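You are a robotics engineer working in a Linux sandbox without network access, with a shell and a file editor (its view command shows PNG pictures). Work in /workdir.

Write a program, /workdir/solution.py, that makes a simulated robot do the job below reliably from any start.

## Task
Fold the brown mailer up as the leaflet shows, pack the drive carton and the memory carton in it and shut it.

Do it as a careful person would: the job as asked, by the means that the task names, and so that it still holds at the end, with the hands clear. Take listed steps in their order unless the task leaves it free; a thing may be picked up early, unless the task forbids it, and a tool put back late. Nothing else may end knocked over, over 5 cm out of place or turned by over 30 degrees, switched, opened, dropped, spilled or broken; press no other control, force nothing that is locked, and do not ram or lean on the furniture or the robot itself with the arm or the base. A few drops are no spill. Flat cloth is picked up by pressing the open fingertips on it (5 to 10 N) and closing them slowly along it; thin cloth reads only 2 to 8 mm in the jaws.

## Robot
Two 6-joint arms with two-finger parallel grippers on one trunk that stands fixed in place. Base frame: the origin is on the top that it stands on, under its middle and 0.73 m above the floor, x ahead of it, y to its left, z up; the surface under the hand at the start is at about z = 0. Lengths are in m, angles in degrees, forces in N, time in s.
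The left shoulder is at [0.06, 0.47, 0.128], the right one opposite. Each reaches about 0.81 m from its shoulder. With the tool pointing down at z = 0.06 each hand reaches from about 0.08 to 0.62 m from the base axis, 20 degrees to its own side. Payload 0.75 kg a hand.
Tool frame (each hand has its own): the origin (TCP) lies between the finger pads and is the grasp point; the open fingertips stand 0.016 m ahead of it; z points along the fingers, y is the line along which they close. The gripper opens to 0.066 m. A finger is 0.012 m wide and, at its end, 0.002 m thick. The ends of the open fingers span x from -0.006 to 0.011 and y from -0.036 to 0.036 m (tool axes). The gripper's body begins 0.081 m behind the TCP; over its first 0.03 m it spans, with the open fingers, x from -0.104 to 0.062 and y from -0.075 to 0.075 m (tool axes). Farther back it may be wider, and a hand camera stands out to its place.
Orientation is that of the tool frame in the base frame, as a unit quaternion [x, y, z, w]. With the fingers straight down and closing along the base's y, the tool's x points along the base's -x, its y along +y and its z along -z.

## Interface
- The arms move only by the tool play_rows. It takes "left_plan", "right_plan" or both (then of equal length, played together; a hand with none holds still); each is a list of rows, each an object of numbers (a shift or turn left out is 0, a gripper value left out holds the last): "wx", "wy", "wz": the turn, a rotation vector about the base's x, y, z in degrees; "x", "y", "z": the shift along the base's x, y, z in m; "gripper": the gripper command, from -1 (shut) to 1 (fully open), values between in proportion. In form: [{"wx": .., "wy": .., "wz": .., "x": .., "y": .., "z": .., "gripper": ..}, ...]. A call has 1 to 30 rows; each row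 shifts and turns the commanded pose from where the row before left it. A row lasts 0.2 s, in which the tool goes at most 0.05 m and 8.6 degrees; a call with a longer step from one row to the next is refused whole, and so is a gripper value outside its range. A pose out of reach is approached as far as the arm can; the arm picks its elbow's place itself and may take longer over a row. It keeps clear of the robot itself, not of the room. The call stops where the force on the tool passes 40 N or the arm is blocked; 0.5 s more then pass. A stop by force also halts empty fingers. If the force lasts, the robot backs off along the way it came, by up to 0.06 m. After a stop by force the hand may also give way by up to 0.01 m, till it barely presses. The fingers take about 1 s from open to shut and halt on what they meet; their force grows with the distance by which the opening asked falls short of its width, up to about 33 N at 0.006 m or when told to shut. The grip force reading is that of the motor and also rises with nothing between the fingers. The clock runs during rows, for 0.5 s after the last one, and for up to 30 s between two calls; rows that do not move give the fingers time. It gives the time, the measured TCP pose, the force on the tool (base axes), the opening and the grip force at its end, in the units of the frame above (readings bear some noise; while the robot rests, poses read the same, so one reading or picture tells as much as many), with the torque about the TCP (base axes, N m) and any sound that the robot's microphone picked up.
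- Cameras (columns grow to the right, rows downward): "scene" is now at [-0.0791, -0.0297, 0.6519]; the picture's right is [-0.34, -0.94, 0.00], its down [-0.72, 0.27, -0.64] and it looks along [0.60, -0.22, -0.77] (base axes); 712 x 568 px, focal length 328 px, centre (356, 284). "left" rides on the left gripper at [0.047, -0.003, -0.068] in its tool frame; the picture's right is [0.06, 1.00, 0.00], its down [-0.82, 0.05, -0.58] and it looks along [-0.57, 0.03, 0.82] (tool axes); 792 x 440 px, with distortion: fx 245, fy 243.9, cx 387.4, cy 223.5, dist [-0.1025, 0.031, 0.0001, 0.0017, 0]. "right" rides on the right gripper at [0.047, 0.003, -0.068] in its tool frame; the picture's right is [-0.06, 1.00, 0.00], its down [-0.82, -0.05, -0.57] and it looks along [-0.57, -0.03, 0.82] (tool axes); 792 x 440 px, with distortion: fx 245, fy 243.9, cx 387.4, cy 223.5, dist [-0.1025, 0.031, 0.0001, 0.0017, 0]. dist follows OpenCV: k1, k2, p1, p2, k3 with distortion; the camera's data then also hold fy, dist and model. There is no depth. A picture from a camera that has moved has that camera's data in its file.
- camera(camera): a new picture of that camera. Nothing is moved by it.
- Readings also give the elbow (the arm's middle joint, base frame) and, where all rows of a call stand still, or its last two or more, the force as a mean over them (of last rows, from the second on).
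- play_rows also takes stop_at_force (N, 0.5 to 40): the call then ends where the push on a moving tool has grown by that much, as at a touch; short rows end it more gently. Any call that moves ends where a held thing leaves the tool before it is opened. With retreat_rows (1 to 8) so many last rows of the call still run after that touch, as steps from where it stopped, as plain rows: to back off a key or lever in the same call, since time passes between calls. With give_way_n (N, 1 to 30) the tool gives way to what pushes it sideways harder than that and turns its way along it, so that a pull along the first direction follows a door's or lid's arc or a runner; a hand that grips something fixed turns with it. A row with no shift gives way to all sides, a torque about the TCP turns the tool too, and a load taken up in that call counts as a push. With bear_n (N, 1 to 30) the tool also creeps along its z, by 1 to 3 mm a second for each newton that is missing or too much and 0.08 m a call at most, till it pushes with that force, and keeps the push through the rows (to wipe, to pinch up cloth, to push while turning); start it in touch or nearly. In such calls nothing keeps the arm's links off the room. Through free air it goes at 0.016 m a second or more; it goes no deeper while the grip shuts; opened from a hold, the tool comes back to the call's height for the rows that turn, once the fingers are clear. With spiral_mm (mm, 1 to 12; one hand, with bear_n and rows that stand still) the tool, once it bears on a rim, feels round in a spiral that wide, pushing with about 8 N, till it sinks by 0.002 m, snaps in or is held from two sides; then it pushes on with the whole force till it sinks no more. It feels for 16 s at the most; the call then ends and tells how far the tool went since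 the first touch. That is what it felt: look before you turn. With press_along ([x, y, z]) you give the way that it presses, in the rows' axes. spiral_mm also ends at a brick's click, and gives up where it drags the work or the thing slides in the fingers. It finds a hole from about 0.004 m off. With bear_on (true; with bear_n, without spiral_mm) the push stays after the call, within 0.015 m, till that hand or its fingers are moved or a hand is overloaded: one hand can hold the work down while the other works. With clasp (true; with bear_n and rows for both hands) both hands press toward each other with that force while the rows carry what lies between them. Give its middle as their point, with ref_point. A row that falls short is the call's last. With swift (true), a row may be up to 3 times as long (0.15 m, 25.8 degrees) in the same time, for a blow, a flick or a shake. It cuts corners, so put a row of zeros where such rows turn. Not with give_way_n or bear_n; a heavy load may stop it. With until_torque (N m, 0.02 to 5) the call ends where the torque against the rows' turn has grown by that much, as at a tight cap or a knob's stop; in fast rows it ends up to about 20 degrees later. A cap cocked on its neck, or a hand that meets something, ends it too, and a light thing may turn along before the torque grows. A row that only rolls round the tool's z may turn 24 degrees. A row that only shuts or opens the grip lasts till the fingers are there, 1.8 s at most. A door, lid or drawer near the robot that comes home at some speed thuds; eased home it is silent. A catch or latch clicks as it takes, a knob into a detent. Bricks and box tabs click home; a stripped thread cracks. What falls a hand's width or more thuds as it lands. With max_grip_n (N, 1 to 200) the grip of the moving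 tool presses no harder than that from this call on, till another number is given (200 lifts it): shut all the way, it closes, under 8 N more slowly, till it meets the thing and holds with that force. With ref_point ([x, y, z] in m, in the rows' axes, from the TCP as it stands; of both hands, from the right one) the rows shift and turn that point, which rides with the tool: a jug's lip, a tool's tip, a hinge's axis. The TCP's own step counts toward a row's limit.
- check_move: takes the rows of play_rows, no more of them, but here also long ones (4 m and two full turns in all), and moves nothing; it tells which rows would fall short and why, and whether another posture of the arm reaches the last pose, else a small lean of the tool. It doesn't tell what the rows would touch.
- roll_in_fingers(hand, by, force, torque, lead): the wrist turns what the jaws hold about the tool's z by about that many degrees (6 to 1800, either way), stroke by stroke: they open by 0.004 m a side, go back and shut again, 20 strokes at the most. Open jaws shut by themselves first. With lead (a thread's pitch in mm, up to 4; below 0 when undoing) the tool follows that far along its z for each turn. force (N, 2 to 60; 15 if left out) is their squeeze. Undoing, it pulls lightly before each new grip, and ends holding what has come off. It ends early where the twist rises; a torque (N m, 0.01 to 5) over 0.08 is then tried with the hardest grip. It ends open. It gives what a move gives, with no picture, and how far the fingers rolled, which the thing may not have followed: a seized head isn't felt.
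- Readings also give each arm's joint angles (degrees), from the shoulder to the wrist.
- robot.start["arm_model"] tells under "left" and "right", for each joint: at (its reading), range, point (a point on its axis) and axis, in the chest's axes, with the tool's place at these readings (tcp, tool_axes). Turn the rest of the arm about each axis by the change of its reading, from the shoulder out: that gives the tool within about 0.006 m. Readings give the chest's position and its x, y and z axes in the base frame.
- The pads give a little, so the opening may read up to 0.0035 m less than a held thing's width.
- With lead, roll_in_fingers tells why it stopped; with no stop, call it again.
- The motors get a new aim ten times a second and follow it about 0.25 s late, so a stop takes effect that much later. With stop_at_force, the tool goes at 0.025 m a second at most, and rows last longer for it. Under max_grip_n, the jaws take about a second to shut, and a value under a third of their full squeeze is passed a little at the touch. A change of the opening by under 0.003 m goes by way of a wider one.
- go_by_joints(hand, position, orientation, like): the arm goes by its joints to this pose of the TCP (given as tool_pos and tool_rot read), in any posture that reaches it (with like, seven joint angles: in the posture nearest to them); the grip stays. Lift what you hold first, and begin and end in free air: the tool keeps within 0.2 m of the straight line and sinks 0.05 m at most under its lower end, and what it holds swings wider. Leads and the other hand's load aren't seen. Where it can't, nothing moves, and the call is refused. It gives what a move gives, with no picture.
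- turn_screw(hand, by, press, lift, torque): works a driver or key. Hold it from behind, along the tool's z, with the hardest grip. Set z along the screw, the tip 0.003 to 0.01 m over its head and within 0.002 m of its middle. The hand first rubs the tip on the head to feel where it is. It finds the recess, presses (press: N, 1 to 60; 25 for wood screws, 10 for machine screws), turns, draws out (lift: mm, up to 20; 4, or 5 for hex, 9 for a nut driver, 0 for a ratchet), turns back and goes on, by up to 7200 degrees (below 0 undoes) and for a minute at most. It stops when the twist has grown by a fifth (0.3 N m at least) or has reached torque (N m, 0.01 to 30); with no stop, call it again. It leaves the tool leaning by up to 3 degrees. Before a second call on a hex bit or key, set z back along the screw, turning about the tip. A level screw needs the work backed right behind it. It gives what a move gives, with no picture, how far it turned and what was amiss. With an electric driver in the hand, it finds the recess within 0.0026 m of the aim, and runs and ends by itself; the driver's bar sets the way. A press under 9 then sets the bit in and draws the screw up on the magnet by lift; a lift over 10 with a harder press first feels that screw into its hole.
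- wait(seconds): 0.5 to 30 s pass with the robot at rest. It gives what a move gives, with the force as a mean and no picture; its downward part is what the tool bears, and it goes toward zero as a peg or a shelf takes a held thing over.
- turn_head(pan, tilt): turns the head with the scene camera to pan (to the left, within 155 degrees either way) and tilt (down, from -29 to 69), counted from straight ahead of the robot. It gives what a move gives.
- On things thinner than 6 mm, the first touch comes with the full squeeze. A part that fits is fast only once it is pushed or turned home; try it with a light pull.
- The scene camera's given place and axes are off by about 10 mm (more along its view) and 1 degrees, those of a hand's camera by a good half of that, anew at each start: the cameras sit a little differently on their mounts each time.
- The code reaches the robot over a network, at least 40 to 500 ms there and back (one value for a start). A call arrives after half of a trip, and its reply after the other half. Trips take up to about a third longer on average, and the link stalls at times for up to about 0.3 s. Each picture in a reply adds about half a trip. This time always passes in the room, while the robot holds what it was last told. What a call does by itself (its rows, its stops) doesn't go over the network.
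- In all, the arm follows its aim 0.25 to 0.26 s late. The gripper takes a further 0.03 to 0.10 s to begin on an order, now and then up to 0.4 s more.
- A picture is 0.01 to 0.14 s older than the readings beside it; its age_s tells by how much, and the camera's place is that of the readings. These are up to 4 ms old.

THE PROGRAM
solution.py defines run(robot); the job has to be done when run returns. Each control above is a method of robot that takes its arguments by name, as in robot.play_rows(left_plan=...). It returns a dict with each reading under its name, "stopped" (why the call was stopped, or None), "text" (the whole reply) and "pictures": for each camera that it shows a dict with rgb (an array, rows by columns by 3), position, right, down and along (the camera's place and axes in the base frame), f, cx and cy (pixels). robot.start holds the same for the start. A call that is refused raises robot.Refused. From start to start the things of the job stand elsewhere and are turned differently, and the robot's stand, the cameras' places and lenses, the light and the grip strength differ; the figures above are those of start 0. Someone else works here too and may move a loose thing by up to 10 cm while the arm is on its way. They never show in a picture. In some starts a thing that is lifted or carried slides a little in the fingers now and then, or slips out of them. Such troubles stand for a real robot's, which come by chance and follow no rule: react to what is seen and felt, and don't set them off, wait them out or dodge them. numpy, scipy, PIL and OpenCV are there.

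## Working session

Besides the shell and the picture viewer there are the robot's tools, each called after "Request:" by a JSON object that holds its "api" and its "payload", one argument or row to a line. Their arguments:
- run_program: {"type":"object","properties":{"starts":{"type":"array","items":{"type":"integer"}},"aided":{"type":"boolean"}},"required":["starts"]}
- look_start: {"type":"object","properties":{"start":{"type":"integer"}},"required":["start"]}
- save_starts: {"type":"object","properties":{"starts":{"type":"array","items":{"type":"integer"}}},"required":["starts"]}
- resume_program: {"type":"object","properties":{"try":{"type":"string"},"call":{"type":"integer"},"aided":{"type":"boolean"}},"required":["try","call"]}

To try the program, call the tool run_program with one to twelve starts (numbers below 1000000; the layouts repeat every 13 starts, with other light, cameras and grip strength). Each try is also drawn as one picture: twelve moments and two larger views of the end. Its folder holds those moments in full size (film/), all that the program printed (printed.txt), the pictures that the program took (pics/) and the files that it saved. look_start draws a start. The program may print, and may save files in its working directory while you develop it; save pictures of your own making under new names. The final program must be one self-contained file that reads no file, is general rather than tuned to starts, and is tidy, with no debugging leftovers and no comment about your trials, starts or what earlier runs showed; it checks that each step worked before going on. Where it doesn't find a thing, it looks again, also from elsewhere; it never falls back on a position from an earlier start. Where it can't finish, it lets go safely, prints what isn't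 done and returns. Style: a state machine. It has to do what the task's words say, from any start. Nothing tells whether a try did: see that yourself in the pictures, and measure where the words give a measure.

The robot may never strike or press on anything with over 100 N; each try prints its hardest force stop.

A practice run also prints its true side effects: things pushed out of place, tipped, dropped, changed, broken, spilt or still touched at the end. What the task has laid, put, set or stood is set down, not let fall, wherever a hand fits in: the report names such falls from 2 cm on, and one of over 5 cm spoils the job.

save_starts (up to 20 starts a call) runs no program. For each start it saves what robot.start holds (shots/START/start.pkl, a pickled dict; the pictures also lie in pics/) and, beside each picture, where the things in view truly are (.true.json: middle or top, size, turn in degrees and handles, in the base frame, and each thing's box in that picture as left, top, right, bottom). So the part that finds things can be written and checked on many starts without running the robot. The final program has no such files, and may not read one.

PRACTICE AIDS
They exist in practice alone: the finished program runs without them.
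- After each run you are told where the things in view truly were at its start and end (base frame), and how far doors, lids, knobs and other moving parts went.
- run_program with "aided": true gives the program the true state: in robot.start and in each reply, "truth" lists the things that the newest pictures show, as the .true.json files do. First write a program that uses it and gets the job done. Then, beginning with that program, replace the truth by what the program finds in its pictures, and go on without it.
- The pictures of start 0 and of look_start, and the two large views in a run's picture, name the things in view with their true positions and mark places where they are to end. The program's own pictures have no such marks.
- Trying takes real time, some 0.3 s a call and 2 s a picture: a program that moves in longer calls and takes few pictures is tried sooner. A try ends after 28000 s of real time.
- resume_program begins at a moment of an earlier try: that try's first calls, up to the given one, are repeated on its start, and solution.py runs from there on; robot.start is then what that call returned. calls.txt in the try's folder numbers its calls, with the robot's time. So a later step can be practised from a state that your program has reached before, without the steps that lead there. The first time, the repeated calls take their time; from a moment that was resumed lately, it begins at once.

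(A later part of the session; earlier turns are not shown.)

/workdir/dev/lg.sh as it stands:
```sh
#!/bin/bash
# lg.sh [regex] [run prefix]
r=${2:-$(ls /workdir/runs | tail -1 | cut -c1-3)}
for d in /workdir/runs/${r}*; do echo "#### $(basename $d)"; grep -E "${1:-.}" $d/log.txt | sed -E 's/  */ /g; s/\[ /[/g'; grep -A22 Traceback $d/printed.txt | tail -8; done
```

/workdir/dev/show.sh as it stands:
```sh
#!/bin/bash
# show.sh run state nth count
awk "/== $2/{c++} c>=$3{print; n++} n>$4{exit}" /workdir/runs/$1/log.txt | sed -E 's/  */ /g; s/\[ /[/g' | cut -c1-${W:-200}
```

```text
truly, at the end (base frame, m): brown mailer middle [0.247, 0.004, 0.002], turned 77.0 degrees; order tray middle [0.269, -0.333, 0.006], turned -136.0 degrees; brown mailer right wall top middle [0.269, 0.096, 0.065], turned to 80.5 degrees (shut 90.0, open 0.0); brown mailer right outer wall middle [0.27, 0.1, 0.033], turned to 89.6 degrees (shut 90.0, open 0.0); brown mailer right inner wall middle [0.268, 0.093, 0.035], turned to 98.8 degrees (shut 90.0, open 0.0); brown mailer left wall top middle [0.225, -0.089, 0.065], turned to 82.0 degrees (shut 90.0, open 0.0); brown mailer right front ear middle [0.304, 0.088, 0.035], turned to 89.6 degrees (shut 90.0, open 0.0); brown mailer left front ear middle [0.26, -0.097, 0.035], turned to 89.8 degrees (shut 90.0, open 0.0); brown mailer left outer wall middle [0.224, -0.092, 0.033], turned to 89.6 degrees (shut 90.0, open 0.0); brown mailer left inner wall middle [0.226, -0.085, 0.034], turned to 97.3 degrees (shut 90.0, open 0.0); brown mailer left lid wing middle [0.22, -0.08, 0.039], turned to 89.0 degrees (shut 90.0, open 0.0); brown mailer lid middle [0.241, 0.005, 0.062], turned to 96.6 degrees (shut 90.0, open 0.0); brown mailer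 back wall middle [0.187, 0.018, 0.033], turned to 85.7 degrees (shut 90.0, open 0.0); brown mailer front wall middle [0.308, -0.011, 0.033], turned to 83.4 degrees (shut 90.0, open 0.0); brown mailer tuck flap middle [0.299, -0.009, 0.032], turned to 82.2 degrees (shut 90.0, open 0.0)
truly, parts that move: brown mailer left front ear turns from 90 (shut) to 0 (open) degrees: -0 at the start, -0 to 164.3 on the way, 89.8 at the end; brown mailer left inner wall turns from 90 (shut) to 0 (open) degrees: 0 at the start, 0 to 109.6 on the way, 97.3 at the end; brown mailer right inner wall turns from 90 (shut) to 0 (open) degrees: 0 at the start, 0 to 109.3 on the way, 98.8 at the end; brown mailer left wall top turns from 90 (shut) to 0 (open) degrees: 0 at the start, 0 to 99 on the way, 82 at the end; brown mailer left outer wall turns from 90 (shut) to 0 (open) degrees: -0 at the start, -0.2 to 90.4 on the way, 89.6 at the end; brown mailer right wall top turns from 90 (shut) to 0 (open) degrees: 0 at the start, 0 to 89.1 on the way, 80.5 at the end; brown mailer right back ear turns from 90 (shut) to 0 (open) degrees: 0 at the start, 0 to 169.6 on the way, 89.5 at the end; brown mailer right outer wall turns from 90 (shut) to 0 (open) degrees: -0 at the start, -4.9 to 90.5 on the way, 89.6 at the end
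The mailer is folded, packed and shut.

start 68: the program ran to its end; ended at 690 s after 312 calls; force stops 0; side effects: none; picture: runs/100_start68/film.png
truly, at the start (base frame, m): brown mailer middle [0.349, 0.031, 0.002], turned 109.0 degrees; drive carton middle [0.272, -0.437, 0.013], turned 27.0 degrees; brown mailer inside top [0.345, 0.029, 0.003], turned 109.0 degrees; memory carton middle [0.228, -0.347, 0.013], turned 27.0 degrees; brown mailer back wall middle [0.263, 0.002, 0.002], turned to -0.0 degrees (shut 90.0, open 0.0); brown mailer left back ear middle [0.303, -0.113, 0.002], turned to 0.0 degrees (shut 90.0, open 0.0); brown mailer lid middle [0.179, -0.027, 0.002], turned to -0.0 degrees (shut 90.0, open 0.0); brown mailer right back ear middle [0.226, 0.117, 0.002], turned to 0.0 degrees (shut 90.0, open 0.0); brown mailer left outer wall middle [0.39, -0.092, 0.002], turned to -0.0 degrees (shut 90.0, open 0.0); brown mailer right outer wall middle [0.307, 0.154, 0.002], turned to -0.0 degrees (shut 90.0, open 0.0); brown mailer front wall middle [0.434, 0.06, 0.002], turned to 0.0 degrees (shut 90.0, open 0.0); brown mailer left lid wing middle [0.213, -0.131, 0.002], turned to 0.0 degrees (shut 90.0, open 0.0); brown mailer right lid wing middle [0.143, 0.078, 0.002], turned to 0.0 degrees (shut 90.0, open 0.0); brown mailer left wall top middle [0.402, -0.126, 0.002], turned to 0.0 degrees (shut 90.0, open 0.0); brown mailer right wall top middle [0.296, 0.187, 0.002], turned to 0.0 degrees (shut 90.0, open 0.0); brown mailer left front ear middle [0.472, -0.056, 0.002], turned to -0.0 degrees (shut 90.0, open 0.0)
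truly, at the end (base frame, m): brown mailer middle [0.252, 0.006, 0.002], turned 75.0 degrees; brown mailer right wall top middle [0.277, 0.098, 0.065], turned to 80.3 degrees (shut 90.0, open 0.0); order tray middle [0.25, -0.392, 0.006], turned 27.0 degrees; brown mailer right outer wall middle [0.278, 0.102, 0.033], turned to 89.6 degrees (shut 90.0, open 0.0); brown mailer right inner wall middle [0.276, 0.095, 0.035], turned to 99.0 degrees (shut 90.0, open 0.0); brown mailer left wall top middle [0.228, -0.085, 0.065], turned to 80.0 degrees (shut 90.0, open 0.0); brown mailer right front ear middle [0.312, 0.089, 0.035], turned to 89.8 degrees (shut 90.0, open 0.0); brown mailer left front ear middle [0.263, -0.095, 0.035], turned to 89.9 degrees (shut 90.0, open 0.0); brown mailer left outer wall middle [0.227, -0.089, 0.033], turned to 89.6 degrees (shut 90.0, open 0.0); brown mailer left inner wall middle [0.229, -0.082, 0.035], turned to 99.2 degrees (shut 90.0, open 0.0); brown mailer left lid wing middle [0.226, -0.077, 0.039], turned to 89.0 degrees (shut 90.0, open 0.0); brown mailer lid middle [0.249, 0.007, 0.062], turned to 94.2 degrees (shut 90.0, open 0.0); brown mailer back wall middle [0.194, 0.022, 0.033], turned to 88.1 degrees (shut 90.0, open 0.0); brown mailer front wall middle [0.313, -0.01, 0.033], turned to 83.2 degrees (shut 90.0, open 0.0); brown mailer tuck flap middle [0.305, -0.008, 0.032], turned to 84.9 degrees (shut 90.0, open 0.0)
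truly, parts that move: brown mailer back wall turns from 90 (shut) to 0 (open) degrees: -0 at the start, -0.1 to 126.3 on the way, 88.1 at the end; brown mailer left back ear turns from 90 (shut) to 0 (open) degrees: 0 at the start, 0 to 149.9 on the way, 89.5 at the end; brown mailer lid turns from 90 (shut) to 0 (open) degrees: -0 at the start, -3.4 to 94.2 on the way, 94.2 at the end; brown mailer right back ear turns from 90 (shut) to 0 (open) degrees: 0 at the start, 0 to 161.5 on the way, 89.5 at the end; brown mailer left outer wall turns from 90 (shut) to 0 (open) degrees: -0 at the start, -0.3 to 90.4 on the way, 89.6 at the end; brown mailer right outer wall turns from 90 (shut) to 0 (open) degrees: -0 at the start, -3.4 to 90.4 on the way, 89.6 at the end; brown mailer front wall turns from 90 (shut) to 0 (open) degrees: 0 at the start, 0 to 89.6 on the way, 83.2 at the end; brown mailer left lid wing turns from 90 (shut) to 0 (open) degrees: 0 at the start, 0 to 94 on the way, 89 at the end
The mailer is folded, packed and shut.

start 69: the program ran to its end; ended at 645 s after 316 calls; force stops 0; side effects: none; picture: runs/100_start69/film.png
truly, at the start (base frame, m): brown mailer middle [0.24, 0.087, 0.002], turned 93.0 degrees; drive carton middle [0.236, -0.3, 0.013], turned -154.0 degrees; brown mailer inside top [0.236, 0.087, 0.003], turned 93.0 degrees; memory carton middle [0.28, -0.39, 0.013], turned -154.0 degrees; brown mailer left front ear middle [0.336, -0.029, 0.002], turned to -0.0 degrees (shut 90.0, open 0.0); brown mailer left outer wall middle [0.247, -0.043, 0.002], turned to -0.0 degrees (shut 90.0, open 0.0); brown mailer front wall middle [0.33, 0.092, 0.002], turned to 0.0 degrees (shut 90.0, open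 0.0); brown mailer left wall top middle [0.249, -0.077, 0.002], turned to 0.0 degrees (shut 90.0, open 0.0); brown mailer left inner wall middle [0.251, -0.112, 0.002], turned to 0.0 degrees (shut 90.0, open 0.0); brown mailer left back ear middle [0.158, -0.039, 0.002], turned to 0.0 degrees (shut 90.0, open 0.0); brown mailer back wall middle [0.149, 0.082, 0.002], turned to -0.0 degrees (shut 90.0, open 0.0); order tray middle [0.258, -0.345, 0.006], turned -154.0 degrees; brown mailer right front ear middle [0.322, 0.213, 0.002], turned to -0.0 degrees (shut 90.0, open 0.0); brown mailer right outer wall middle [0.232, 0.217, 0.002], turned to -0.0 degrees (shut 90.0, open 0.0); brown mailer left lid wing middle [0.066, -0.033, 0.002], turned to 0.0 degrees (shut 90.0, open 0.0); brown mailer lid middle [0.061, 0.077, 0.002], turned to -0.0 degrees (shut 90.0, open 0.0)
truly, at the end (base frame, m): brown mailer middle [0.235, 0.007, 0.002], turned 75.0 degrees; order tray middle [0.258, -0.345, 0.006], turned -154.0 degrees; brown mailer right wall top middle [0.26, 0.099, 0.065], turned to 80.6 degrees (shut 90.0, open 0.0); brown mailer right outer wall middle [0.261, 0.102, 0.033], turned to 89.6 degrees (shut 90.0, open 0.0); brown mailer right inner wall middle [0.259, 0.095, 0.035], turned to 98.7 degrees (shut 90.0, open 0.0); brown mailer left wall top middle [0.211, -0.085, 0.065], turned to 82.0 degrees (shut 90.0, open 0.0); brown mailer right front ear middle [0.295, 0.09, 0.035], turned to 89.8 degrees (shut 90.0, open 0.0); brown mailer left front ear middle [0.246, -0.094, 0.035], turned to 89.9 degrees (shut 90.0, open 0.0); brown mailer left outer wall middle [0.21, -0.088, 0.033], turned to 89.6 degrees (shut 90.0, open 0.0); brown mailer left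 inner wall middle [0.212, -0.081, 0.034], turned to 97.3 degrees (shut 90.0, open 0.0); brown mailer left lid wing middle [0.211, -0.077, 0.039], turned to 89.0 degrees (shut 90.0, open 0.0); brown mailer lid middle [0.233, 0.008, 0.062], turned to 92.5 degrees (shut 90.0, open 0.0); brown mailer front wall middle [0.296, -0.009, 0.033], turned to 83.4 degrees (shut 90.0, open 0.0); brown mailer tuck flap middle [0.289, -0.007, 0.032], turned to 86.7 degrees (shut 90.0, open 0.0); brown mailer back wall middle [0.178, 0.023, 0.033], turned to 89.8 degrees (shut 90.0, open 0.0)
truly, parts that move: brown mailer left front ear turns from 90 (shut) to 0 (open) degrees: -0 at the start, -4.7 to 164.6 on the way, 89.9 at the end; brown mailer left outer wall turns from 90 (shut) to 0 (open) degrees: -0 at the start, -0.2 to 90.4 on the way, 89.6 at the end; brown mailer front wall turns from 90 (shut) to 0 (open) degrees: 0 at the start, 0 to 89 on the way, 83.4 at the end; brown mailer left wall top turns from 90 (shut) to 0 (open) degrees: 0 at the start, 0 to 99.3 on the way, 82 at the end; brown mailer left inner wall turns from 90 (shut) to 0 (open) degrees: 0 at the start, 0 to 109.7 on the way, 97.3 at the end; brown mailer left back ear turns from 90 (shut) to 0 (open) degrees: 0 at the start, -3.2 to 145 on the way, 89.5 at the end; brown mailer back wall turns from 90 (shut) to 0 (open) degrees: -0 at the start, -0 to 125.2 on the way, 89.8 at the end; brown mailer right front ear turns from 90 (shut) to 0 (open) degrees: -0 at the start, -0 to 152.7 on the way, 89.8 at the end
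The mailer is folded, packed and shut.

start 70: the program ran to its end; ended at 643 s after 324 calls; force stops 0; side effects: none; picture: runs/100_start70/film.png
truly, at the start (base frame, m): brown mailer middle [0.293, 0.042, 0.002], turned 109.0 degrees; drive carton middle [0.312, -0.38, 0.013], turned 166.0 degrees; brown mailer inside top [0.289, 0.041, 0.003], turned 109.0 degrees; memory carton middle [0.288, -0.477, 0.013], turned 166.0 degrees; order tray middle [0.3, -0.429, 0.006], turned 166.0 degrees; brown mailer right front ear middle [0.338, 0.186, 0.002], turned to -0.0 degrees (shut 90.0, open 0.0); brown mailer right inner wall middle [0.229, 0.231, 0.002], turned to 0.0 degrees (shut 90.0, open 0.0); brown mailer left inner wall middle [0.356, -0.146, 0.002], turned to 0.0 degrees (shut 90.0, open 0.0); brown mailer right wall top middle [0.24, 0.199, 0.002], turned to 0.0 degrees (shut 90.0, open 0.0); brown mailer left wall top middle [0.345, -0.114, 0.002], turned to 0.0 degrees (shut 90.0, open 0.0); brown mailer right outer wall middle [0.251, 0.166, 0.002], turned to -0.0 degrees (shut 90.0, open 0.0); brown mailer left back ear middle [0.247, -0.101, 0.002], turned to 0.0 degrees (shut 90.0, open 0.0); brown mailer left outer wall middle [0.334, -0.081, 0.002], turned to -0.0 degrees (shut 90.0, open 0.0); brown mailer left lid wing middle [0.157, -0.12, 0.002], turned to 0.0 degrees (shut 90.0, open 0.0); brown mailer left front ear middle [0.416, -0.044, 0.002], turned to -0.0 degrees (shut 90.0, open 0.0); brown mailer front wall middle [0.378, 0.071, 0.002], turned to 0.0 degrees (shut 90.0, open 0.0)
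truly, at the end (base frame, m): brown mailer middle [0.246, 0.006, 0.002], turned 75.0 degrees; brown mailer right wall top middle [0.27, 0.098, 0.065], turned to 80.6 degrees (shut 90.0, open 0.0); brown mailer left wall top middle [0.222, -0.086, 0.065], turned to 81.9 degrees (shut 90.0, open 0.0); brown mailer right outer wall middle [0.271, 0.102, 0.033], turned to 89.6 degrees (shut 90.0, open 0.0); order tray middle [0.3, -0.429, 0.006], turned 166.0 degrees; brown mailer right inner wall middle [0.269, 0.095, 0.035], turned to 98.7 degrees (shut 90.0, open 0.0); brown mailer left front ear middle [0.257, -0.095, 0.035], turned to 89.8 degrees (shut 90.0, open 0.0); brown mailer right front ear middle [0.305, 0.089, 0.035], turned to 89.7 degrees (shut 90.0, open 0.0); brown mailer left outer wall middle [0.221, -0.089, 0.033], turned to 89.6 degrees (shut 90.0, open 0.0); brown mailer left inner wall middle [0.223, -0.082, 0.035], turned to 97.4 degrees (shut 90.0, open 0.0); brown mailer lid middle [0.242, 0.007, 0.062], turned to 94.9 degrees (shut 90.0, open 0.0); brown mailer back wall middle [0.187, 0.021, 0.033], turned to 87.4 degrees (shut 90.0, open 0.0); brown mailer front wall middle [0.307, -0.01, 0.033], turned to 83.4 degrees (shut 90.0, open 0.0); brown mailer tuck flap middle [0.299, -0.008, 0.032], turned to 84.1 degrees (shut 90.0, open 0.0)
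truly, parts that move: brown mailer right front ear turns from 90 (shut) to 0 (open) degrees: -0 at the start, -0 to 154.7 on the way, 89.7 at the end; brown mailer right inner wall turns from 90 (shut) to 0 (open) degrees: 0 at the start, 0 to 104.9 on the way, 98.7 at the end; brown mailer left inner wall turns from 90 (shut) to 0 (open) degrees: 0 at the start, 0 to 110.4 on the way, 97.4 at the end; brown mailer right wall top turns from 90 (shut) to 0 (open) degrees: 0 at the start, 0 to 88.5 on the way, 80.6 at the end; brown mailer left wall top turns from 90 (shut) to 0 (open) degrees: 0 at the start, 0 to 98 on the way, 81.9 at the end; brown mailer right outer wall turns from 90 (shut) to 0 (open) degrees: -0 at the start, -6.8 to 90.5 on the way, 89.6 at the end; brown mailer left back ear turns from 90 (shut) to 0 (open) degrees: 0 at the start, 0 to 149.6 on the way, 89.5 at the end; brown mailer left outer wall turns from 90 (shut) to 0 (open) degrees: -0 at the start, -1.8 to 90.4 on the way, 89.6 at the end
The mailer is folded, packed and shut.

start 71: the program ran to its end; ended at 779 s after 328 calls; force stops 0; side effects: none; picture: runs/100_start71/film.png
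truly, at the start (base frame, m): brown mailer middle [0.252, 0.035, 0.002], turned 128.0 degrees; drive carton middle [0.238, -0.41, 0.013], turned 0.0 degrees; brown mailer inside top [0.249, 0.033, 0.003], turned 128.0 degrees; memory carton middle [0.238, -0.31, 0.013], turned 0.0 degrees; brown mailer left outer wall middle [0.333, -0.067, 0.002], turned to -0.0 degrees (shut 90.0, open 0.0); brown mailer left back ear middle [0.258, -0.115, 0.002], turned to 0.0 degrees (shut 90.0, open 0.0); brown mailer left wall top middle [0.355, -0.094, 0.002], turned to 0.0 degrees (shut 90.0, open 0.0); brown mailer back wall middle [0.181, -0.021, 0.002], turned to -0.0 degrees (shut 90.0, open 0.0); brown mailer left front ear middle [0.398, -0.004, 0.002], turned to -0.0 degrees (shut 90.0, open 0.0); brown mailer front wall middle [0.323, 0.091, 0.002], turned to 0.0 degrees (shut 90.0, open 0.0); brown mailer left inner wall middle [0.376, -0.121, 0.002], turned to 0.0 degrees (shut 90.0, open 0.0); brown mailer left lid wing middle [0.18, -0.163, 0.002], turned to 0.0 degrees (shut 90.0, open 0.0); brown mailer lid middle [0.112, -0.077, 0.002], turned to -0.0 degrees (shut 90.0, open 0.0); brown mailer right outer wall middle [0.172, 0.137, 0.002], turned to -0.0 degrees (shut 90.0, open 0.0); brown mailer right back ear middle [0.107, 0.074, 0.002], turned to 0.0 degrees (shut 90.0, open 0.0); brown mailer right front ear middle [0.247, 0.185, 0.002], turned to -0.0 degrees (shut 90.0, open 0.0)
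truly, at the end (base frame, m): brown mailer middle [0.287, 0.02, 0.002], turned 107.0 degrees; brown mailer right wall top middle [0.26, 0.112, 0.065], turned to 79.2 degrees (shut 90.0, open 0.0); order tray middle [0.238, -0.36, 0.006], turned 0.0 degrees; brown mailer right front ear middle [0.295, 0.122, 0.035], turned to 89.8 degrees (shut 90.0, open 0.0); brown mailer right outer wall middle [0.259, 0.115, 0.033], turned to 89.6 degrees (shut 90.0, open 0.0); brown mailer right inner wall middle [0.261, 0.108, 0.035], turned to 100.0 degrees (shut 90.0, open 0.0); brown mailer left wall top middle [0.314, -0.071, 0.065], turned to 80.1 degrees (shut 90.0, open 0.0); brown mailer left outer wall middle [0.315, -0.074, 0.033], turned to 89.6 degrees (shut 90.0, open 0.0); brown mailer left inner wall middle [0.313, -0.067, 0.035], turned to 99.2 degrees (shut 90.0, open 0.0); brown mailer lid middle [0.283, 0.019, 0.062], turned to 94.8 degrees (shut 90.0, open 0.0); brown mailer front wall middle [0.347, 0.038, 0.033], turned to 83.2 degrees (shut 90.0, open 0.0); brown mailer tuck flap middle [0.339, 0.036, 0.032], turned to 84.2 degrees (shut 90.0, open 0.0); brown mailer back wall middle [0.229, 0.003, 0.033], turned to 87.5 degrees (shut 90.0, open 0.0)
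truly, parts that move: brown mailer left outer wall turns from 90 (shut) to 0 (open) degrees: -0 at the start, -1.7 to 90.5 on the way, 89.6 at the end; brown mailer left back ear turns from 90 (shut) to 0 (open) degrees: 0 at the start, 0 to 152.3 on the way, 89.5 at the end; brown mailer left wall top turns from 90 (shut) to 0 (open) degrees: 0 at the start, 0 to 98.7 on the way, 80.1 at the end; brown mailer back wall turns from 90 (shut) to 0 (open) degrees: -0 at the start, -0 to 127.6 on the way, 87.5 at the end; brown mailer left front ear turns from 90 (shut) to 0 (open) degrees: -0 at the start, -1.4 to 165 on the way, 89.8 at the end; brown mailer front wall turns from 90 (shut) to 0 (open) degrees: 0 at the start, -0.1 to 89.7 on the way, 83.2 at the end; brown mailer left inner wall turns from 90 (shut) to 0 (open) degrees: 0 at the start, 0 to 115.5 on the way, 99.2 at the end; brown mailer left lid wing turns from 90 (shut) to 0 (open) degrees: 0 at the start, -0.3 to 93.7 on the way, 88.4 at the end
The mailer is folded, packed and shut.
```

```bash
cd /workdir && cp src/job.py dev/job_100.py; dev/lg.sh "carton dri|PRINT|!!.*(reach|stopp|force|blocked)" 100 | cut -c1-200 | head -120
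```

```text
#### 100_start55
120 !! roll_inner+15 stopped in row 6 (right hand): the held thing left the tool [] [1.2 1.2 -0.1] [2.1 11.5 -0.8]
176 !! roll_inner+17 stopped in row 5 (left hand): the held thing left the tool [] [2.4 -11.5 -3.3] [0.5 1.2 -1.1]
217 carton dri [3 27 80 0 1]
224 carton dri [-6 29 12 0 0]
271 carton dri [-5 30 12 1 0]
295 carton dri [-4 32 12 1 0]
PRINT The mailer is folded, packed and shut.
#### 100_start58
182 !! roll_inner+17 stopped in row 5 (left hand): the held thing left the tool [] [1.2 -10.1 -3.1] [0.1 0.5 0.4]
226 carton dri [8 33 92 -1 1]
234 carton dri [-5 27 12 -1 0]
281 carton dri [-5 28 12 0 0]
293 carton dri [-4 28 12 0 2]
307 carton dri [-5 29 12 -1 0]
PRINT The mailer is folded, packed and shut.
#### 100_start59
122 !! roll_inner+15 stopped in row 6 (right hand): the held thing left the tool [] [0.1 0.1 1. ] [2.3 4.9 0. ]
218 carton dri [3 28 88 0 0]
224 carton dri [-5 29 12 -1 0]
267 carton dri [-3 29 12 -1 2]
273 carton dri [-4 29 12 0 0]
PRINT The mailer is folded, packed and shut.
#### 100_start64
119 !! roll_inner+15 stopped in row 6 (right hand): the held thing left the tool [] [1.7 -0.8 1.6] [0.1 11.2 -4.2]
178 !! roll_inner+17 stopped in row 5 (left hand): the held thing left the tool [] [3.4 -9.5 0.2] [1.7 -0.4 -1. ]
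218 carton dri [5 28 85 0 1]
227 carton dri [-5 28 12 0 0]
PRINT fetch: the memory carton is not gripped
290 carton dri [-4 30 12 1 0]
315 carton dri [-6 30 12 0 0]
PRINT The mailer is folded, packed and shut.
#### 100_start65
151 !! seat_tabs+8 stopped in row 4 (right hand): the held thing left the tool [] [0.6 0. -0.3] [-2.2 -15. 4. ]
196 !! roll_inner+17 stopped in row 5 (left hand): the held thing left the tool [] [0.6 -4. 0.7] [0.7 0.2 0.5]
249 carton dri [2 27 76 -1 1]
255 carton dri [-5 27 12 -1 0]
307 carton dri [-5 29 12 0 0]
332 carton dri [-4 27 12 0 0]
PRINT tuck_flap: the tuck flap is not behind the front wall
360 carton dri [-3 27 12 -1 0]
PRINT The mailer is folded, packed and shut.
#### 100_start66
120 !! roll_inner+15 stopped in row 6 (right hand): the held thing left the tool [] [1. -0.1 0.3] [2.7 8.1 -0.8]
224 carton dri [7 31 84 0 1]
230 carton dri [-5 29 12 -1 0]
280 carton dri [-5 30 12 0 0]
PRINT The mailer is folded, packed and shut.
#### 100_start68
124 !! roll_inner+15 stopped in row 6 (right hand): the held thing left the tool [] [0.5 0.9 0.8] [2. 10.4 -1.9]
127 !! roll_inner+17 stopped in row 5 (right hand): the held thing left the tool [] [0.7 1.6 0.8] [1.8 7.6 -0.5]
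128 !! roll_inner+17 stopped in row 5 (right hand): the held thing left the tool [] [1.2 0.5 0.7] [-1.3 -1.1 0.3]
179 !! roll_inner+15 stopped in row 6 (left hand): the held thing left the tool [] [0.6 -6.3 -0.1] [-1.1 -4.5 0.8]
182 !! roll_inner+17 stopped in row 5 (left hand): the held thing left the tool [] [-0.4 1. -0.5] [0.8 -3.5 1. ]
222 carton dri [3 29 76 1 0]
228 carton dri [-4 30 12 0 0]
302 carton dri [3 23 12 4 0]
310 carton dri [1 24 12 3 0]
PRINT The mailer is folded, packed and shut.
#### 100_start69
168 !! roll_inner+15 stopped in row 5 (left hand): the held thing left the tool [] [-0.1 -0.6 -1.6] [0.6 0.9 0.2]
171 !! roll_inner+17 stopped in row 5 (left hand): the held thing left the tool [] [1.1 -13.9 -4.9] [0.2 -3.5 -0.7]
215 carton dri [5 28 80 1 3]
221 carton dri [-4 30 12 0 0]
277 carton dri [-5 33 12 1 0]
306 carton dri [1 30 12 2 0]
PRINT The mailer is folded, packed and shut.
#### 100_start70
121 !! roll_inner+15 stopped in row 6 (right hand): the held thing left the tool [] [0.2 0. 0.8] [2.1 7.2 -2. ]
139 !! hand_over+5 ['left hand out of reach, approached as far as the arm can: row 1 (row 1']
183 !! roll_inner+17 stopped in row 6 (left hand): the held thing left the tool [] [1.8 -12.2 0.8] [1.7 -0.1 -0.3]
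188 !! roll_inner+18 stopped in row 8 (left hand): the held thing left the tool [] [-0.2 3.5 0.2] [0. 0.1 0. ]
226 carton dri [5 29 88 -1 1]
235 carton dri [-5 28 12 2 0]
282 carton dri [-3 28 12 1 0]
288 carton dri [-5 29 12 2 0]
314 carton dri [-2 24 12 3 0]
PRINT The mailer is folded, packed and shut.
#### 100_start71
119 !! roll_inner+15 stopped in row 6 (right hand): the held thing left the tool [] [0.8 -1.2 1.2] [1.4 7.7 -1.9]
177 !! roll_inner+17 stopped in row 5 (left hand): the held thing left the tool [] [3.5 -11.3 -5.4] [-0.9 -4.2 0.7]
179 !! roll_inner+18 stopped in row 8 (left hand): the held thing left the tool [] [-1.1 -0.2 1.5] [-1.1 -3.3 -0.1]
229 carton dri [7 34 92 1 1]
238 carton dri [-5 31 12 0 0]
290 carton dri [-5 33 12 0 0]
318 carton dri [1 32 12 1 0]
PRINT The mailer is folded, packed and shut.
```

```bash
cd /workdir && W=210 dev/show.sh runs/100_start71 grip_flap 1 40; W=210 dev/show.sh runs/100_start65 fold_wings 1 75
```

```text
awk: fatal: cannot open file `/workdir/runs/runs/100_start71/log.txt' for reading: No such file or directory
awk: fatal: cannot open file `/workdir/runs/runs/100_start65/log.txt' for reading: No such file or directory
```

```bash
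cd /workdir && W=190 dev/show.sh 100_start71 grip_flap 1 40; echo; W=190 dev/show.sh 100_start65 grip_flap 1 62
```

```text
290 == grip_flap clock 673
292 mv grip_flap+3 L[59 102 161] e[0 -1 0] F[-9 2 8] o49.8
296 mv grip_flap+5 L[59 71 162] e[0 -2 1] F[-4 1 -9] o49.8
297 mv grip_flap+6 L[60 71 163] e[1 -2 2] F[3 0 -4] o1.9/32
298 mv leave_lid+2 R[15 -91 91] e[-4 -3 0] r[-2 0 0] F[5 10 -1] o35.8
299 mv leave_lid+4 R[49 -91 111] e[-2 -1 -1] r[-2 -1 1] F[-10 -14 1] o35.8
300 mv leave_lid+5 R[48 -162 110] e[-2 -2 -2] r[-1 0 0] F[9 14 -3] o35.8
301 mv grip_flap+12 L[50 73 168] e[-2 0 0] F[-10 1 7] o1.9/33
302 look grip_flap+13 fit 1.26 (242 7 y-20.4 t0 l0 r0) err [0 1 0] [0 0 1] Lid=51/50
302 == tuck_flap clock 695
306 mv tuck_flap+4 R[-68 58 12] e[-1 0 0] F[8 -28 0] o0.0
307 mv tuck_flap+7 L[37 78 106] e[2 5 -2] F[-7 2 1] o3.3/33
308 mv tuck_flap+9 L[44 77 72] e[1 4 1] F[-10 5 4] o3.3/33
312 mv tuck_flap+10 R[-41 0 109] e[-1 0 3] F[-11 -22 1] o0.0
313 mv tuck_flap+12 R[-18 0 79] e[8 0 3] F[-12 -5 14] o0.0
314 mv tuck_flap+13 L[58 82 73] e[1 9 1] F[10 7 1] o8.7/0 R[-15 1 78] e[11 1 6] F[-10 -2 17] o0.0
315 mv tuck_flap+14 L[40 110 84] e[-11 -3 -9] F[12 -9 -10] o11.0/7
316 mv tuck_flap+15 R[-1 3 77] e[23 3 9] F[-2 4 16] o0.0
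317 mv look_at_lid+2 L[99 137 135] e[4 2 0] F[1 1 -7] o65.5
318 carton dri [1 32 12 1 0]
318 carton mem [1 -40 12 2 0]
319 look look_at_lid+3 fit 1.22 (291 19 y15.6 t0 l0 r0) err [0 0 0] [0 0 0] Lid=68/68 Flap=94/92
319 == press_lid clock 742
321 mv press_lid+3 L[40 60 125] e[0 0 0] F[-5 11 0] o0.0
322 mv press_lid+4 L[41 60 67] e[-1 0 11] F[-1 1 16] o0.0
323 mv press_lid+5 L[40 62 97] e[-2 2 -3] F[-1 -2 -10] o0.0 R[-28 -12 101] e[21 -15 -8] F[1 2 -8] o0.0
324 mv press_lid+6 L[68 150 136] e[-2 0 1] F[9 -10 -2] o0.0 R[-84 -293 197] e[3 -2 7] F[2 2 -7] o0.0
325 mv look_at_lid+2 L[97 132 139] e[2 -3 4] F[-9 8 -3] o66.1
327 look look_at_lid+3 fit 1.29 (291 19 y16.0 t0 l0 r0) err [0 1 0] [0 0 0] Lid=95/93 Flap=84/77
328 mv press_lid+9 L[67 254 192] e[-1 -4 2] F[2 -1 -8] o66.1
PRINT The mailer is folded, packed and shut.
328 == end clock 779

307 == grip_flap clock 622
309 mv grip_flap+3 L[59 102 162] e[1 -1 0] F[-10 3 7] o49.9
311 mv grip_flap+5 L[58 72 161] e[0 -1 -1] F[-11 4 8] o49.9
312 mv grip_flap+6 L[57 71 163] e[-1 -2 2] F[-10 3 7] o2.5/27
313 mv leave_lid+2 R[16 -87 87] e[-1 -4 -4] r[-2 0 -1] F[3 2 -1] o35.8
314 mv leave_lid+4 R[48 -85 108] e[-1 0 -4] r[-2 0 0] F[-9 -15 0] o35.8
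315 mv leave_lid+5 R[45 -156 109] e[-4 0 -3] r[-1 0 0] F[9 14 -3] o35.8
316 mv grip_flap+12 L[51 72 167] e[0 -1 -3] F[-6 0 -3] o2.4/27
317 look grip_flap+13 fit 1.28 (248 4 y-19.9 t0 l0 r0) err [3 -1 0] [0 0 0] Flap=-5/-2
317 == tuck_flap clock 640
322 mv tuck_flap+4 R[-67 56 8] e[0 -2 -4] F[-5 19 -1] o0.0
323 mv tuck_flap+7 L[37 80 106] e[3 7 -3] F[-7 3 4] o3.1/27
324 mv tuck_flap+9 L[51 79 89] e[8 6 18] F[-11 8 19] o3.8/27
326 mv tuck_flap+10 R[-40 0 105] e[-1 0 0] F[-2 16 -1] o0.0
327 mv tuck_flap+12 R[-33 1 91] e[-6 1 15] F[-5 -2 15] o0.0
328 mv tuck_flap+13 L[54 76 73] e[-4 3 1] F[9 0 2] o10.1/1 R[-27 1 82] e[-2 1 9] F[-3 2 11] o0.0
329 mv tuck_flap+14 L[44 116 81] e[-7 3 -11] F[14 -5 -8] o9.6/0
330 mv tuck_flap+15 R[-25 2 79] e[0 2 11] F[-1 2 13] o0.0
331 mv look_at_lid+2 L[97 133 131] e[2 -2 -4] F[0 1 -7] o65.9
332 carton dri [-4 27 12 0 0]
332 carton mem [-7 -40 12 2 0]
333 look look_at_lid+3 fit 1.21 (247 4 y-8.5 t0 l0 r0) err [1 -2 0] [0 0 0] Lid=76/78 Flap=57/55
PRINT tuck_flap: the tuck flap is not behind the front wall
333 == recover clock 682
334 mv withdraw+7 L[141 155 183] e[-2 -3 3] F[-21 4 -5] o65.9
335 mv withdraw+8 L[-6 286 189] e[-2 3 -1] F[12 -6 3] o65.9
336 mv withdraw+7 R[-45 -26 169] e[-1 3 4] F[0 0 -8] o0.0
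337 mv withdraw+8 R[82 -281 194] e[2 -1 4] F[1 2 -9] o0.0
338 mv look_at_lid+2 L[101 135 134] e[6 0 -1] F[-16 4 -2] o65.9
340 look look_at_lid+3 fit 1.26 (244 -3 y-7.8 t0 l0 r0) err [0 -1 0] [0 0 0] Lid=60/60 Flap=56/56
340 == grip_flap clock 704
342 mv grip_flap+3 L[72 102 103] e[-2 -1 -1] F[-9 5 6] o31.9
344 mv grip_flap+5 L[74 72 104] e[0 -1 0] F[-9 9 3] o31.9
345 mv grip_flap+6 L[74 71 103] e[-1 -2 -1] F[-7 4 5] o2.1/27
346 mv grip_flap+12 L[59 76 133] e[-3 3 -1] F[-11 2 5] o2.3/27
347 look grip_flap+13 fit 1.09 (244 10 y-18.5 t0 l0 r0) err [4 -1 0] [0 0 0] Lid=50/49 Flap=48/56
347 == tuck_flap clock 724
350 mv tuck_flap+4 R[-67 59 11] e[0 1 -1] F[4 -18 -3] o0.0
351 mv tuck_flap+7 L[36 76 107] e[2 3 -2] F[-10 3 1] o3.4/27
352 mv tuck_flap+9 L[52 78 85] e[8 5 14] F[-6 4 12] o4.3/28
354 mv tuck_flap+10 R[-39 2 109] e[1 2 3] F[1 -1 -9] o0.0
355 mv tuck_flap+12 R[-35 2 84] e[-8 2 8] F[-6 4 12] o0.0
356 mv tuck_flap+13 L[53 75 76] e[-5 2 3] F[7 4 5] o10.0/1 R[-31 1 79] e[-5 1 7] F[-6 5 14] o0.0
357 mv tuck_flap+14 L[45 113 86] e[-6 1 -7] F[13 -5 -8] o9.4/0
358 mv tuck_flap+15 R[-26 2 79] e[-1 2 12] F[-3 2 17] o0.0
359 mv look_at_lid+2 L[96 136 132] e[1 1 -3] F[6 0 -6] o65.9
360 carton dri [-3 27 12 -1 0]
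360 carton mem [-7 -41 12 2 0]
361 look look_at_lid+3 fit 1.18 (253 8 y-7.1 t0 l0 r0) err [-1 -2 0] [0 0 0] B=85/87 Lid=76/73 Flap=91/93
361 == press_lid clock 760
363 mv press_lid+3 L[40 60 126] e[0 0 1] F[-11 9 2] o0.1
364 mv press_lid+4 L[42 58 68] e[0 -2 12] F[3 -2 17] o0.1
365 mv press_lid+5 L[41 62 95] e[-1 2 -5] F[-1 -1 -10] o0.1 R[-32 7 108] e[2 1 -1] F[-1 3 -8] o0.0
366 mv press_lid+6 L[70 146 137] e[0 -4 2] F[-1 -2 -10] o0.1 R[70 -288 195] e[2 -2 5] F[-1 1 -8] o0.0
367 mv look_at_lid+2 L[96 135 137] e[1 0 2] F[-15 6 -2] o65.8
369 look look_at_lid+3 fit 1.23 (254 9 y-7.4 t0 l0 r0) err [0 -1 0] [0 0 0] Lid=97/94 Flap=81/81
370 mv press_lid+9 L[-4 277 191] e[1 -1 1] F[2 1 -10] o65.8
PRINT The mailer is folded, packed and shut.
370 == end clock 792
```

```bash
cd /workdir && grep -n -A28 "== fetch" runs/100_start64/log.txt | sed -n 28,75p | cut -c1-190; grep -E "==" runs/100_start55/log.txt | awk '{printf "%s %s | ", $3, $5}'; echo;  grep -E "==" runs/100_start71/log.txt | awk '{printf "%s %s | ", $3, $5}'; echo; grep -E "==" runs/100_start65/log.txt | awk '{printf "%s %s | ", $3, $5}'
```

```text
201-239 mv fetch+21 R[ -45 -322   37] e[ 0  0 -1] F[ 1 -1  8] o65.9
202-240 mv fetch+22 R[ -46 -322   12] e[-1 -1  2] F[-3  1 10] o65.8
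203-241 mv fetch+24 R[ -46 -323   11] e[-2 -2  1] F[ 0 -1  7] o0.1
204-PRINT fetch: the memory carton is not gripped
205-241 == recover clock 517
206-242 mv withdraw+7 L[-16 289 169] e[-4  1 -9] F[2 0 9] o55.2
207-243 mv withdraw+8 L[ -7 285 190] e[ 1 -1  0] F[  1   0 -10] o55.2
208-244 mv withdraw+7 R[ -44 -318  165] e[2 6 1] F[ 0  3 -9] o0.1
209-245 mv withdraw+8 R[  81 -277  187] e[ 0  0 -3] F[-7 -7 -4] o0.1
210-246 look recover+25 fit 1.19 (248 2 y-9.0 t0 l0 r0) err [0 0 0] [0 0 1]
211-246 == press_tabs clock 524
212:246 == fetch clock 524
213-247 mv fetch+2 L[-10 286 187] e[-3  0 -3] F[ 5 -5  6] o55.2 R[  81 -277  190] e[0 0 0] F[-7 -7 -8] o0.1
214-248 look fetch+3 fit 1.18 (248 1 y-9.0 t0 l0 r0) err [0 0 0] [0 0 1]
215-251 mv fetch+11 R[  13 -315  132] e[-1 -1 -2] F[ 0 -3  4] o66.1
216-253 mv fetch+11 R[  14 -314   83] e[-2  0  2] F[0 1 6] o66.1
217-255 mv fetch+21 R[  16 -316   38] e[ 0 -1  0] F[-1  2  7] o66.1
218-256 mv fetch+22 R[  15 -316   10] e[-1 -1  0] F[1 0 8] o66.1
219-257 mv fetch+24 R[  15 -316    9] e[-1 -1 -1] F[0 1 6] o44.0
220-258 mv fetch+27 R[  20 -310  126] e[4 5 2] F[ 2  1 -9] o44.0
221-258 == stow clock 541
222-259 mv stow+5 R[  39 -148  124] e[-1  2 -1] F[ -4 -12  -5] o44.0
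223-262 mv stow+7 R[ 15 -34  82] e[0 1 0] F[ 0 -5 -7] o44.0
224-263    carton mem [  3 -35  84   1   1]
225-263 look stow+7 fit 1.16 (248 1 y-9.0 t0 l0 r0) err [0 0 0] [0 0 0] Flap=0/6
226-264 mv stow+9 R[ 13 -38  45] e[-2 -3  0] F[0 3 6] o44.0
227-265 mv stow+10 R[ 15 -36  28] e[ 1 -1  0] F[1 3 5] o44.0
228-266 mv stow+11 R[  5 -35   8] e[2 0 0] F[1 2 7] o44.0
229-267 mv stow+12 R[  4 -35   7] e[ 1  0 -1] F[2 3 5] o52.0
230-268 mv stow+14 R[ 30 -30 106] e[ 0  5 -4] F[ 0  0 -9] o52.0
231-269    carton mem [ -8 -36  12   0   0]
232-269 look stow+15 fit 1.19 (248 1 y-8.9 t0 l0 r0) err [0 0 0] [0 0 0]
233-271 mv stow+17 R[  39 -172  153] e[-1 -2  3] F[ 4 13  3] o52.0
234:271 == fetch clock 564
235-272 mv fetch+2 L[ -3 285 194] e[ 4 -1  4] F[-12   5  -6] o55.2 R[  78 -276  190] e[-4  1  0] F[7 9 2] o52.0
236-273 look fetch+3 fit 1.19 (248 1 y-9.0 t0 l0 r0) err [0 0 0] [0 0 1]
237-273 == fold_wings clock 566
238-274 look fold_wings+5 fit 1.19 (248 1 y-9.0 t0 l0 r0) err [0 0 0] [0 0 1]
239-277 mv fold_wings+6 L[-59 127 183] e[-1  1 -1] F[ 10 -14   4] o40.1 R[ -58 -126  183] e[ 1  0 -1] F[ 3 14  4] o40.0
240-278 look fold_wings+6 fit 1.14 (248 1 y-8.9 t0 l0 r0) err [0 0 0] [0 0 0] Flap=0/6
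241-280 mv fold_wings+8 L[-59 117 138] e[ 0  0 -1] F[-4  5  2] o40.1 R[ -59 -119  141] e[-1 -1  1] F[0 1 7] o40.0
242-281 mv fold_wings+9 L[-58 116 138] e[ 1 -2 -1] F[ 2 -1  7] o1.9/34 R[ -60 -118  140] e[-1 -1  1] F[ 1 -2  6] o1.8/33
243-282 mv fold_wings+12 L[-39  85 141] e[ 4  0 -1] F[-5 21 -6] o2.1/33 R[-41 -86 145] e[ 2 -1  3] F[ -4 -18  -6] o1.9/33
244-283 mv fold_wings+14 L[16 87 94] e[1 0 2] F[-14  18   7] o1.9/33 R[ 16 -88  93] e[ 0 -1  2] F[-13 -19   0] o2.1/33
245-284 look fold_wings+16 fit 1.25 (232 -1 y-1.0 t0 l0 r0) err [ 3  0 -1] [0 1 1] l.w=88/88 r.w=91/88
246-284 == turn_box clock 590
247-285 mv leave_lid+2 L[14 88 89] e[ 0  0 -3] F[-12  12   2] o35.8
248-286 mv leave_lid+4 L[ 44  86 107] e[-2 -2 -5] F[-21  19  -2] o35.8
survey 0 | align 50 | lift_ear 85 | raise_front 104 | grip_front 146 | raise_back 164 | fold_ears 207 | lay_back 244 | raise_side 268 | roll_inner 283 | hand_over 336 | fold_ears 361 | lay_back 398 | raise_side 407 | roll_inner 420 | leave_wall 474 | set_down 485 | press_tabs 502 | fetch 502 | stow 528 | fetch 561 | stow 583 | fetch 608 | fold_wings 610 | turn_box 636 | grip_flap 650 | tuck_flap 669 | press_lid 715 | end 751 | 
survey 0 | align 52 | lift_ear 88 | raise_front 106 | grip_front 147 | raise_back 165 | fold_ears 207 | lay_back 242 | raise_side 266 | roll_inner 277 | hand_over 331 | fold_ears 356 | lay_back 393 | raise_side 402 | roll_inner 414 | leave_wall 467 | set_down 478 | press_tabs 494 | fetch 526 | stow 548 | fetch 581 | stow 602 | fetch 629 | fold_wings 631 | turn_box 660 | grip_flap 673 | tuck_flap 695 | press_lid 742 | end 779 | 
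survey 0 | align 44 | lift_ear 88 | raise_front 122 | grip_front 160 | raise_back 176 | fold_ears 214 | lay_back 243 | raise_side 267 | roll_inner 280 | hand_over 328 | fold_ears 350 | lay_back 381 | raise_side 389 | roll_inner 401 | leave_wall 450 | set_down 460 | press_tabs 475 | fetch 491 | stow 515 | fetch 540 | stow 561 | fetch 584 | fold_wings 586 | turn_box 610 | grip_flap 622 | tuck_flap 640 | recover 682 | grip_flap 704 | tuck_flap 724 | press_lid 760 | end 792 | 
```

```bash
cd /workdir && for d in runs/099* runs/100*; do echo -n "$(basename $d | cut -c1-3,10-) "; grep -E "tuck_flap\+(4|9|10|12|15) |press_lid\+5|look look_at_lid" $d/log.txt | head -7 | sed -E 's/  */ /g; s/\[ /[/g' | awk '/look look/ {printf "%s %s %s | ", $6,$7,$8; next} /press_lid/ {sub(/.* R\[/,"R["); printf "%s", $4" "$5" "$6; next} {printf "%s:%s %s %s %s %s %s | ", $1, $7,$8,$9,$10,$11,$12}'; echo; done
```

```text
09953 292:e[0 0 -2] F[10 -32 -1] | 294:e[1 4 1] F[-11 2 4] | 297:e[0 1 2] F[0 0 4] | 298:e[-14 2 16] F[-11 3 21] | 301:e[-1 1 8] F[-5 6 14] | (246 7 y-16.1 | e[1 -1 -5]
09955 351:e[2 -1 -6] F[-9 33 0] | 353:e[0 7 1] F[-9 5 5] | 356:e[0 1 2] F[2 -8 2] | 357:e[-8 0 7] F[-7 3 17] | 360:e[-6 3 10] F[-4 4 15] | (243 9 y-13.4 | e[-2 0 -5]
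09957 289:e[-1 1 1] F[8 -28 -1] | 291:e[1 3 1] F[-11 2 5] | 293:e[0 1 -1] F[-3 16 -2] | 294:e[-6 1 13] F[-5 -1 11] | 297:e[0 2 16] F[-2 2 14] | (244 4 y-14.6 | e[0 1 3]
09958 (255 0 y2.8 | (255 1 y2.4 | (255 1 y2.4 | (254 -0 y2.4 | 
09959 
09960 278:e[-1 -3 -8] F[-12 36 -1] | 280:e[3 6 3] F[-8 4 5] | 282:e[0 -1 3] F[-1 5 6] | 283:e[-10 3 10] F[-7 2 13] | 286:e[-3 3 13] F[-4 3 16] | (250 2 y-8.3 | e[1 1 -1]
09961 298:e[1 0 -1] F[5 -17 -2] | 300:e[1 4 1] F[-9 3 3] | 303:e[0 -2 -2] F[-2 1 6] | 304:e[-12 2 10] F[-7 -1 15] | 307:e[-2 4 10] F[-3 5 14] | (250 4 y-14.4 | e[-1 2 -4]
09962 305:e[1 -1 0] F[-4 14 -2] | 307:e[1 4 2] F[-8 3 4] | 310:e[0 1 1] F[4 -14 -1] | 311:e[-14 3 14] F[-9 -1 19] | 314:e[-4 3 8] F[-4 6 14] | (242 6 y-15.2 | e[0 -1 -5]
09963 287:e[1 -1 -3] F[-3 11 -6] | 289:e[1 5 0] F[-10 3 4] | 292:e[0 -2 0] F[1 3 5] | 293:e[-5 1 4] F[-4 -1 13] | 296:e[-2 3 12] F[-2 1 18] | (253 -4 y-10.8 | e[0 1 -5]
09964 
10055 284:e[-1 1 -1] F[9 -33 0] | 286:e[2 5 -1] F[-10 4 5] | 289:e[-1 1 1] F[1 -11 0] | 290:e[-6 0 5] F[-6 2 12] | 293:e[-4 2 12] F[-4 2 20] | (250 4 y-10.0 | e[1 0 -5]
10058 296:e[1 1 -1] F[7 -21 1] | 298:e[3 5 2] F[-9 2 2] | 301:e[-1 -1 1] F[-1 3 6] | 302:e[-5 1 9] F[-4 0 10] | 305:e[0 3 12] F[-1 0 15] | (250 -1 y-13.0 | e[1 2 -2]
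10059 286:e[0 1 0] F[8 -28 -1] | 288:e[1 2 2] F[-9 5 4] | 291:e[0 -2 -3] F[-1 2 5] | 292:e[-9 1 8] F[-6 -2 13] | 295:e[-2 2 11] F[-3 0 14] | (244 4 y-11.6 | e[-1 3 -2]
10064 304:e[1 -3 -2] F[-7 26 -1] | 306:e[3 4 3] F[-11 4 4] | 309:e[0 0 2] F[3 -13 0] | 310:e[-9 1 6] F[-6 0 12] | 313:e[-4 2 11] F[-3 3 17] | (249 1 y-9.9 | e[0 2 -3]
10065 322:e[0 -2 -4] F[-5 19 -1] | 324:e[8 6 18] F[-11 8 19] | 326:e[-1 0 0] F[-2 16 -1] | 327:e[-6 1 15] F[-5 -2 15] | 330:e[0 2 11] F[-1 2 13] | (247 4 y-8.5 | (244 -3 y-7.8 | 
10066 296:e[1 1 3] F[10 -33 -2] | 298:e[-1 6 -1] F[-11 2 4] | 301:e[0 -2 -1] F[1 4 5] | 302:e[-6 1 6] F[-6 1 14] | 305:e[-4 3 12] F[-4 4 16] | (247 8 y-13.4 | e[1 2 -2]
10068 292:e[0 0 -1] F[0 -1 3] | 294:e[1 4 1] F[-11 4 4] | 296:e[1 0 0] F[-3 19 0] | 297:e[-14 2 16] F[-8 1 17] | 300:e[-3 1 14] F[-4 5 15] | (244 8 y-16.0 | e[-2 1 1]
10069 294:e[0 2 3] F[3 -9 -5] | 296:e[0 5 0] F[-10 2 4] | 300:e[-1 3 4] F[4 -13 1] | 301:e[-16 2 16] F[-10 -1 18] | 304:e[-4 1 10] F[-3 5 15] | (236 5 y-15.0 | e[-1 -1 -7]
10070 303:e[-1 1 0] F[8 -26 -2] | 305:e[2 5 2] F[-10 4 3] | 308:e[-1 0 2] F[4 -15 -1] | 309:e[-13 2 11] F[-9 1 15] | 312:e[-4 2 13] F[-4 2 16] | (252 4 y-14.1 | e[1 1 -4]
10071 306:e[-1 0 0] F[8 -28 0] | 308:e[1 4 1] F[-10 5 4] | 312:e[-1 0 3] F[-11 -22 1] | 313:e[8 0 3] F[-12 -5 14] | 316:e[23 3 9] F[-2 4 16] | (291 19 y15.6 | e[21 -15 -8]
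```

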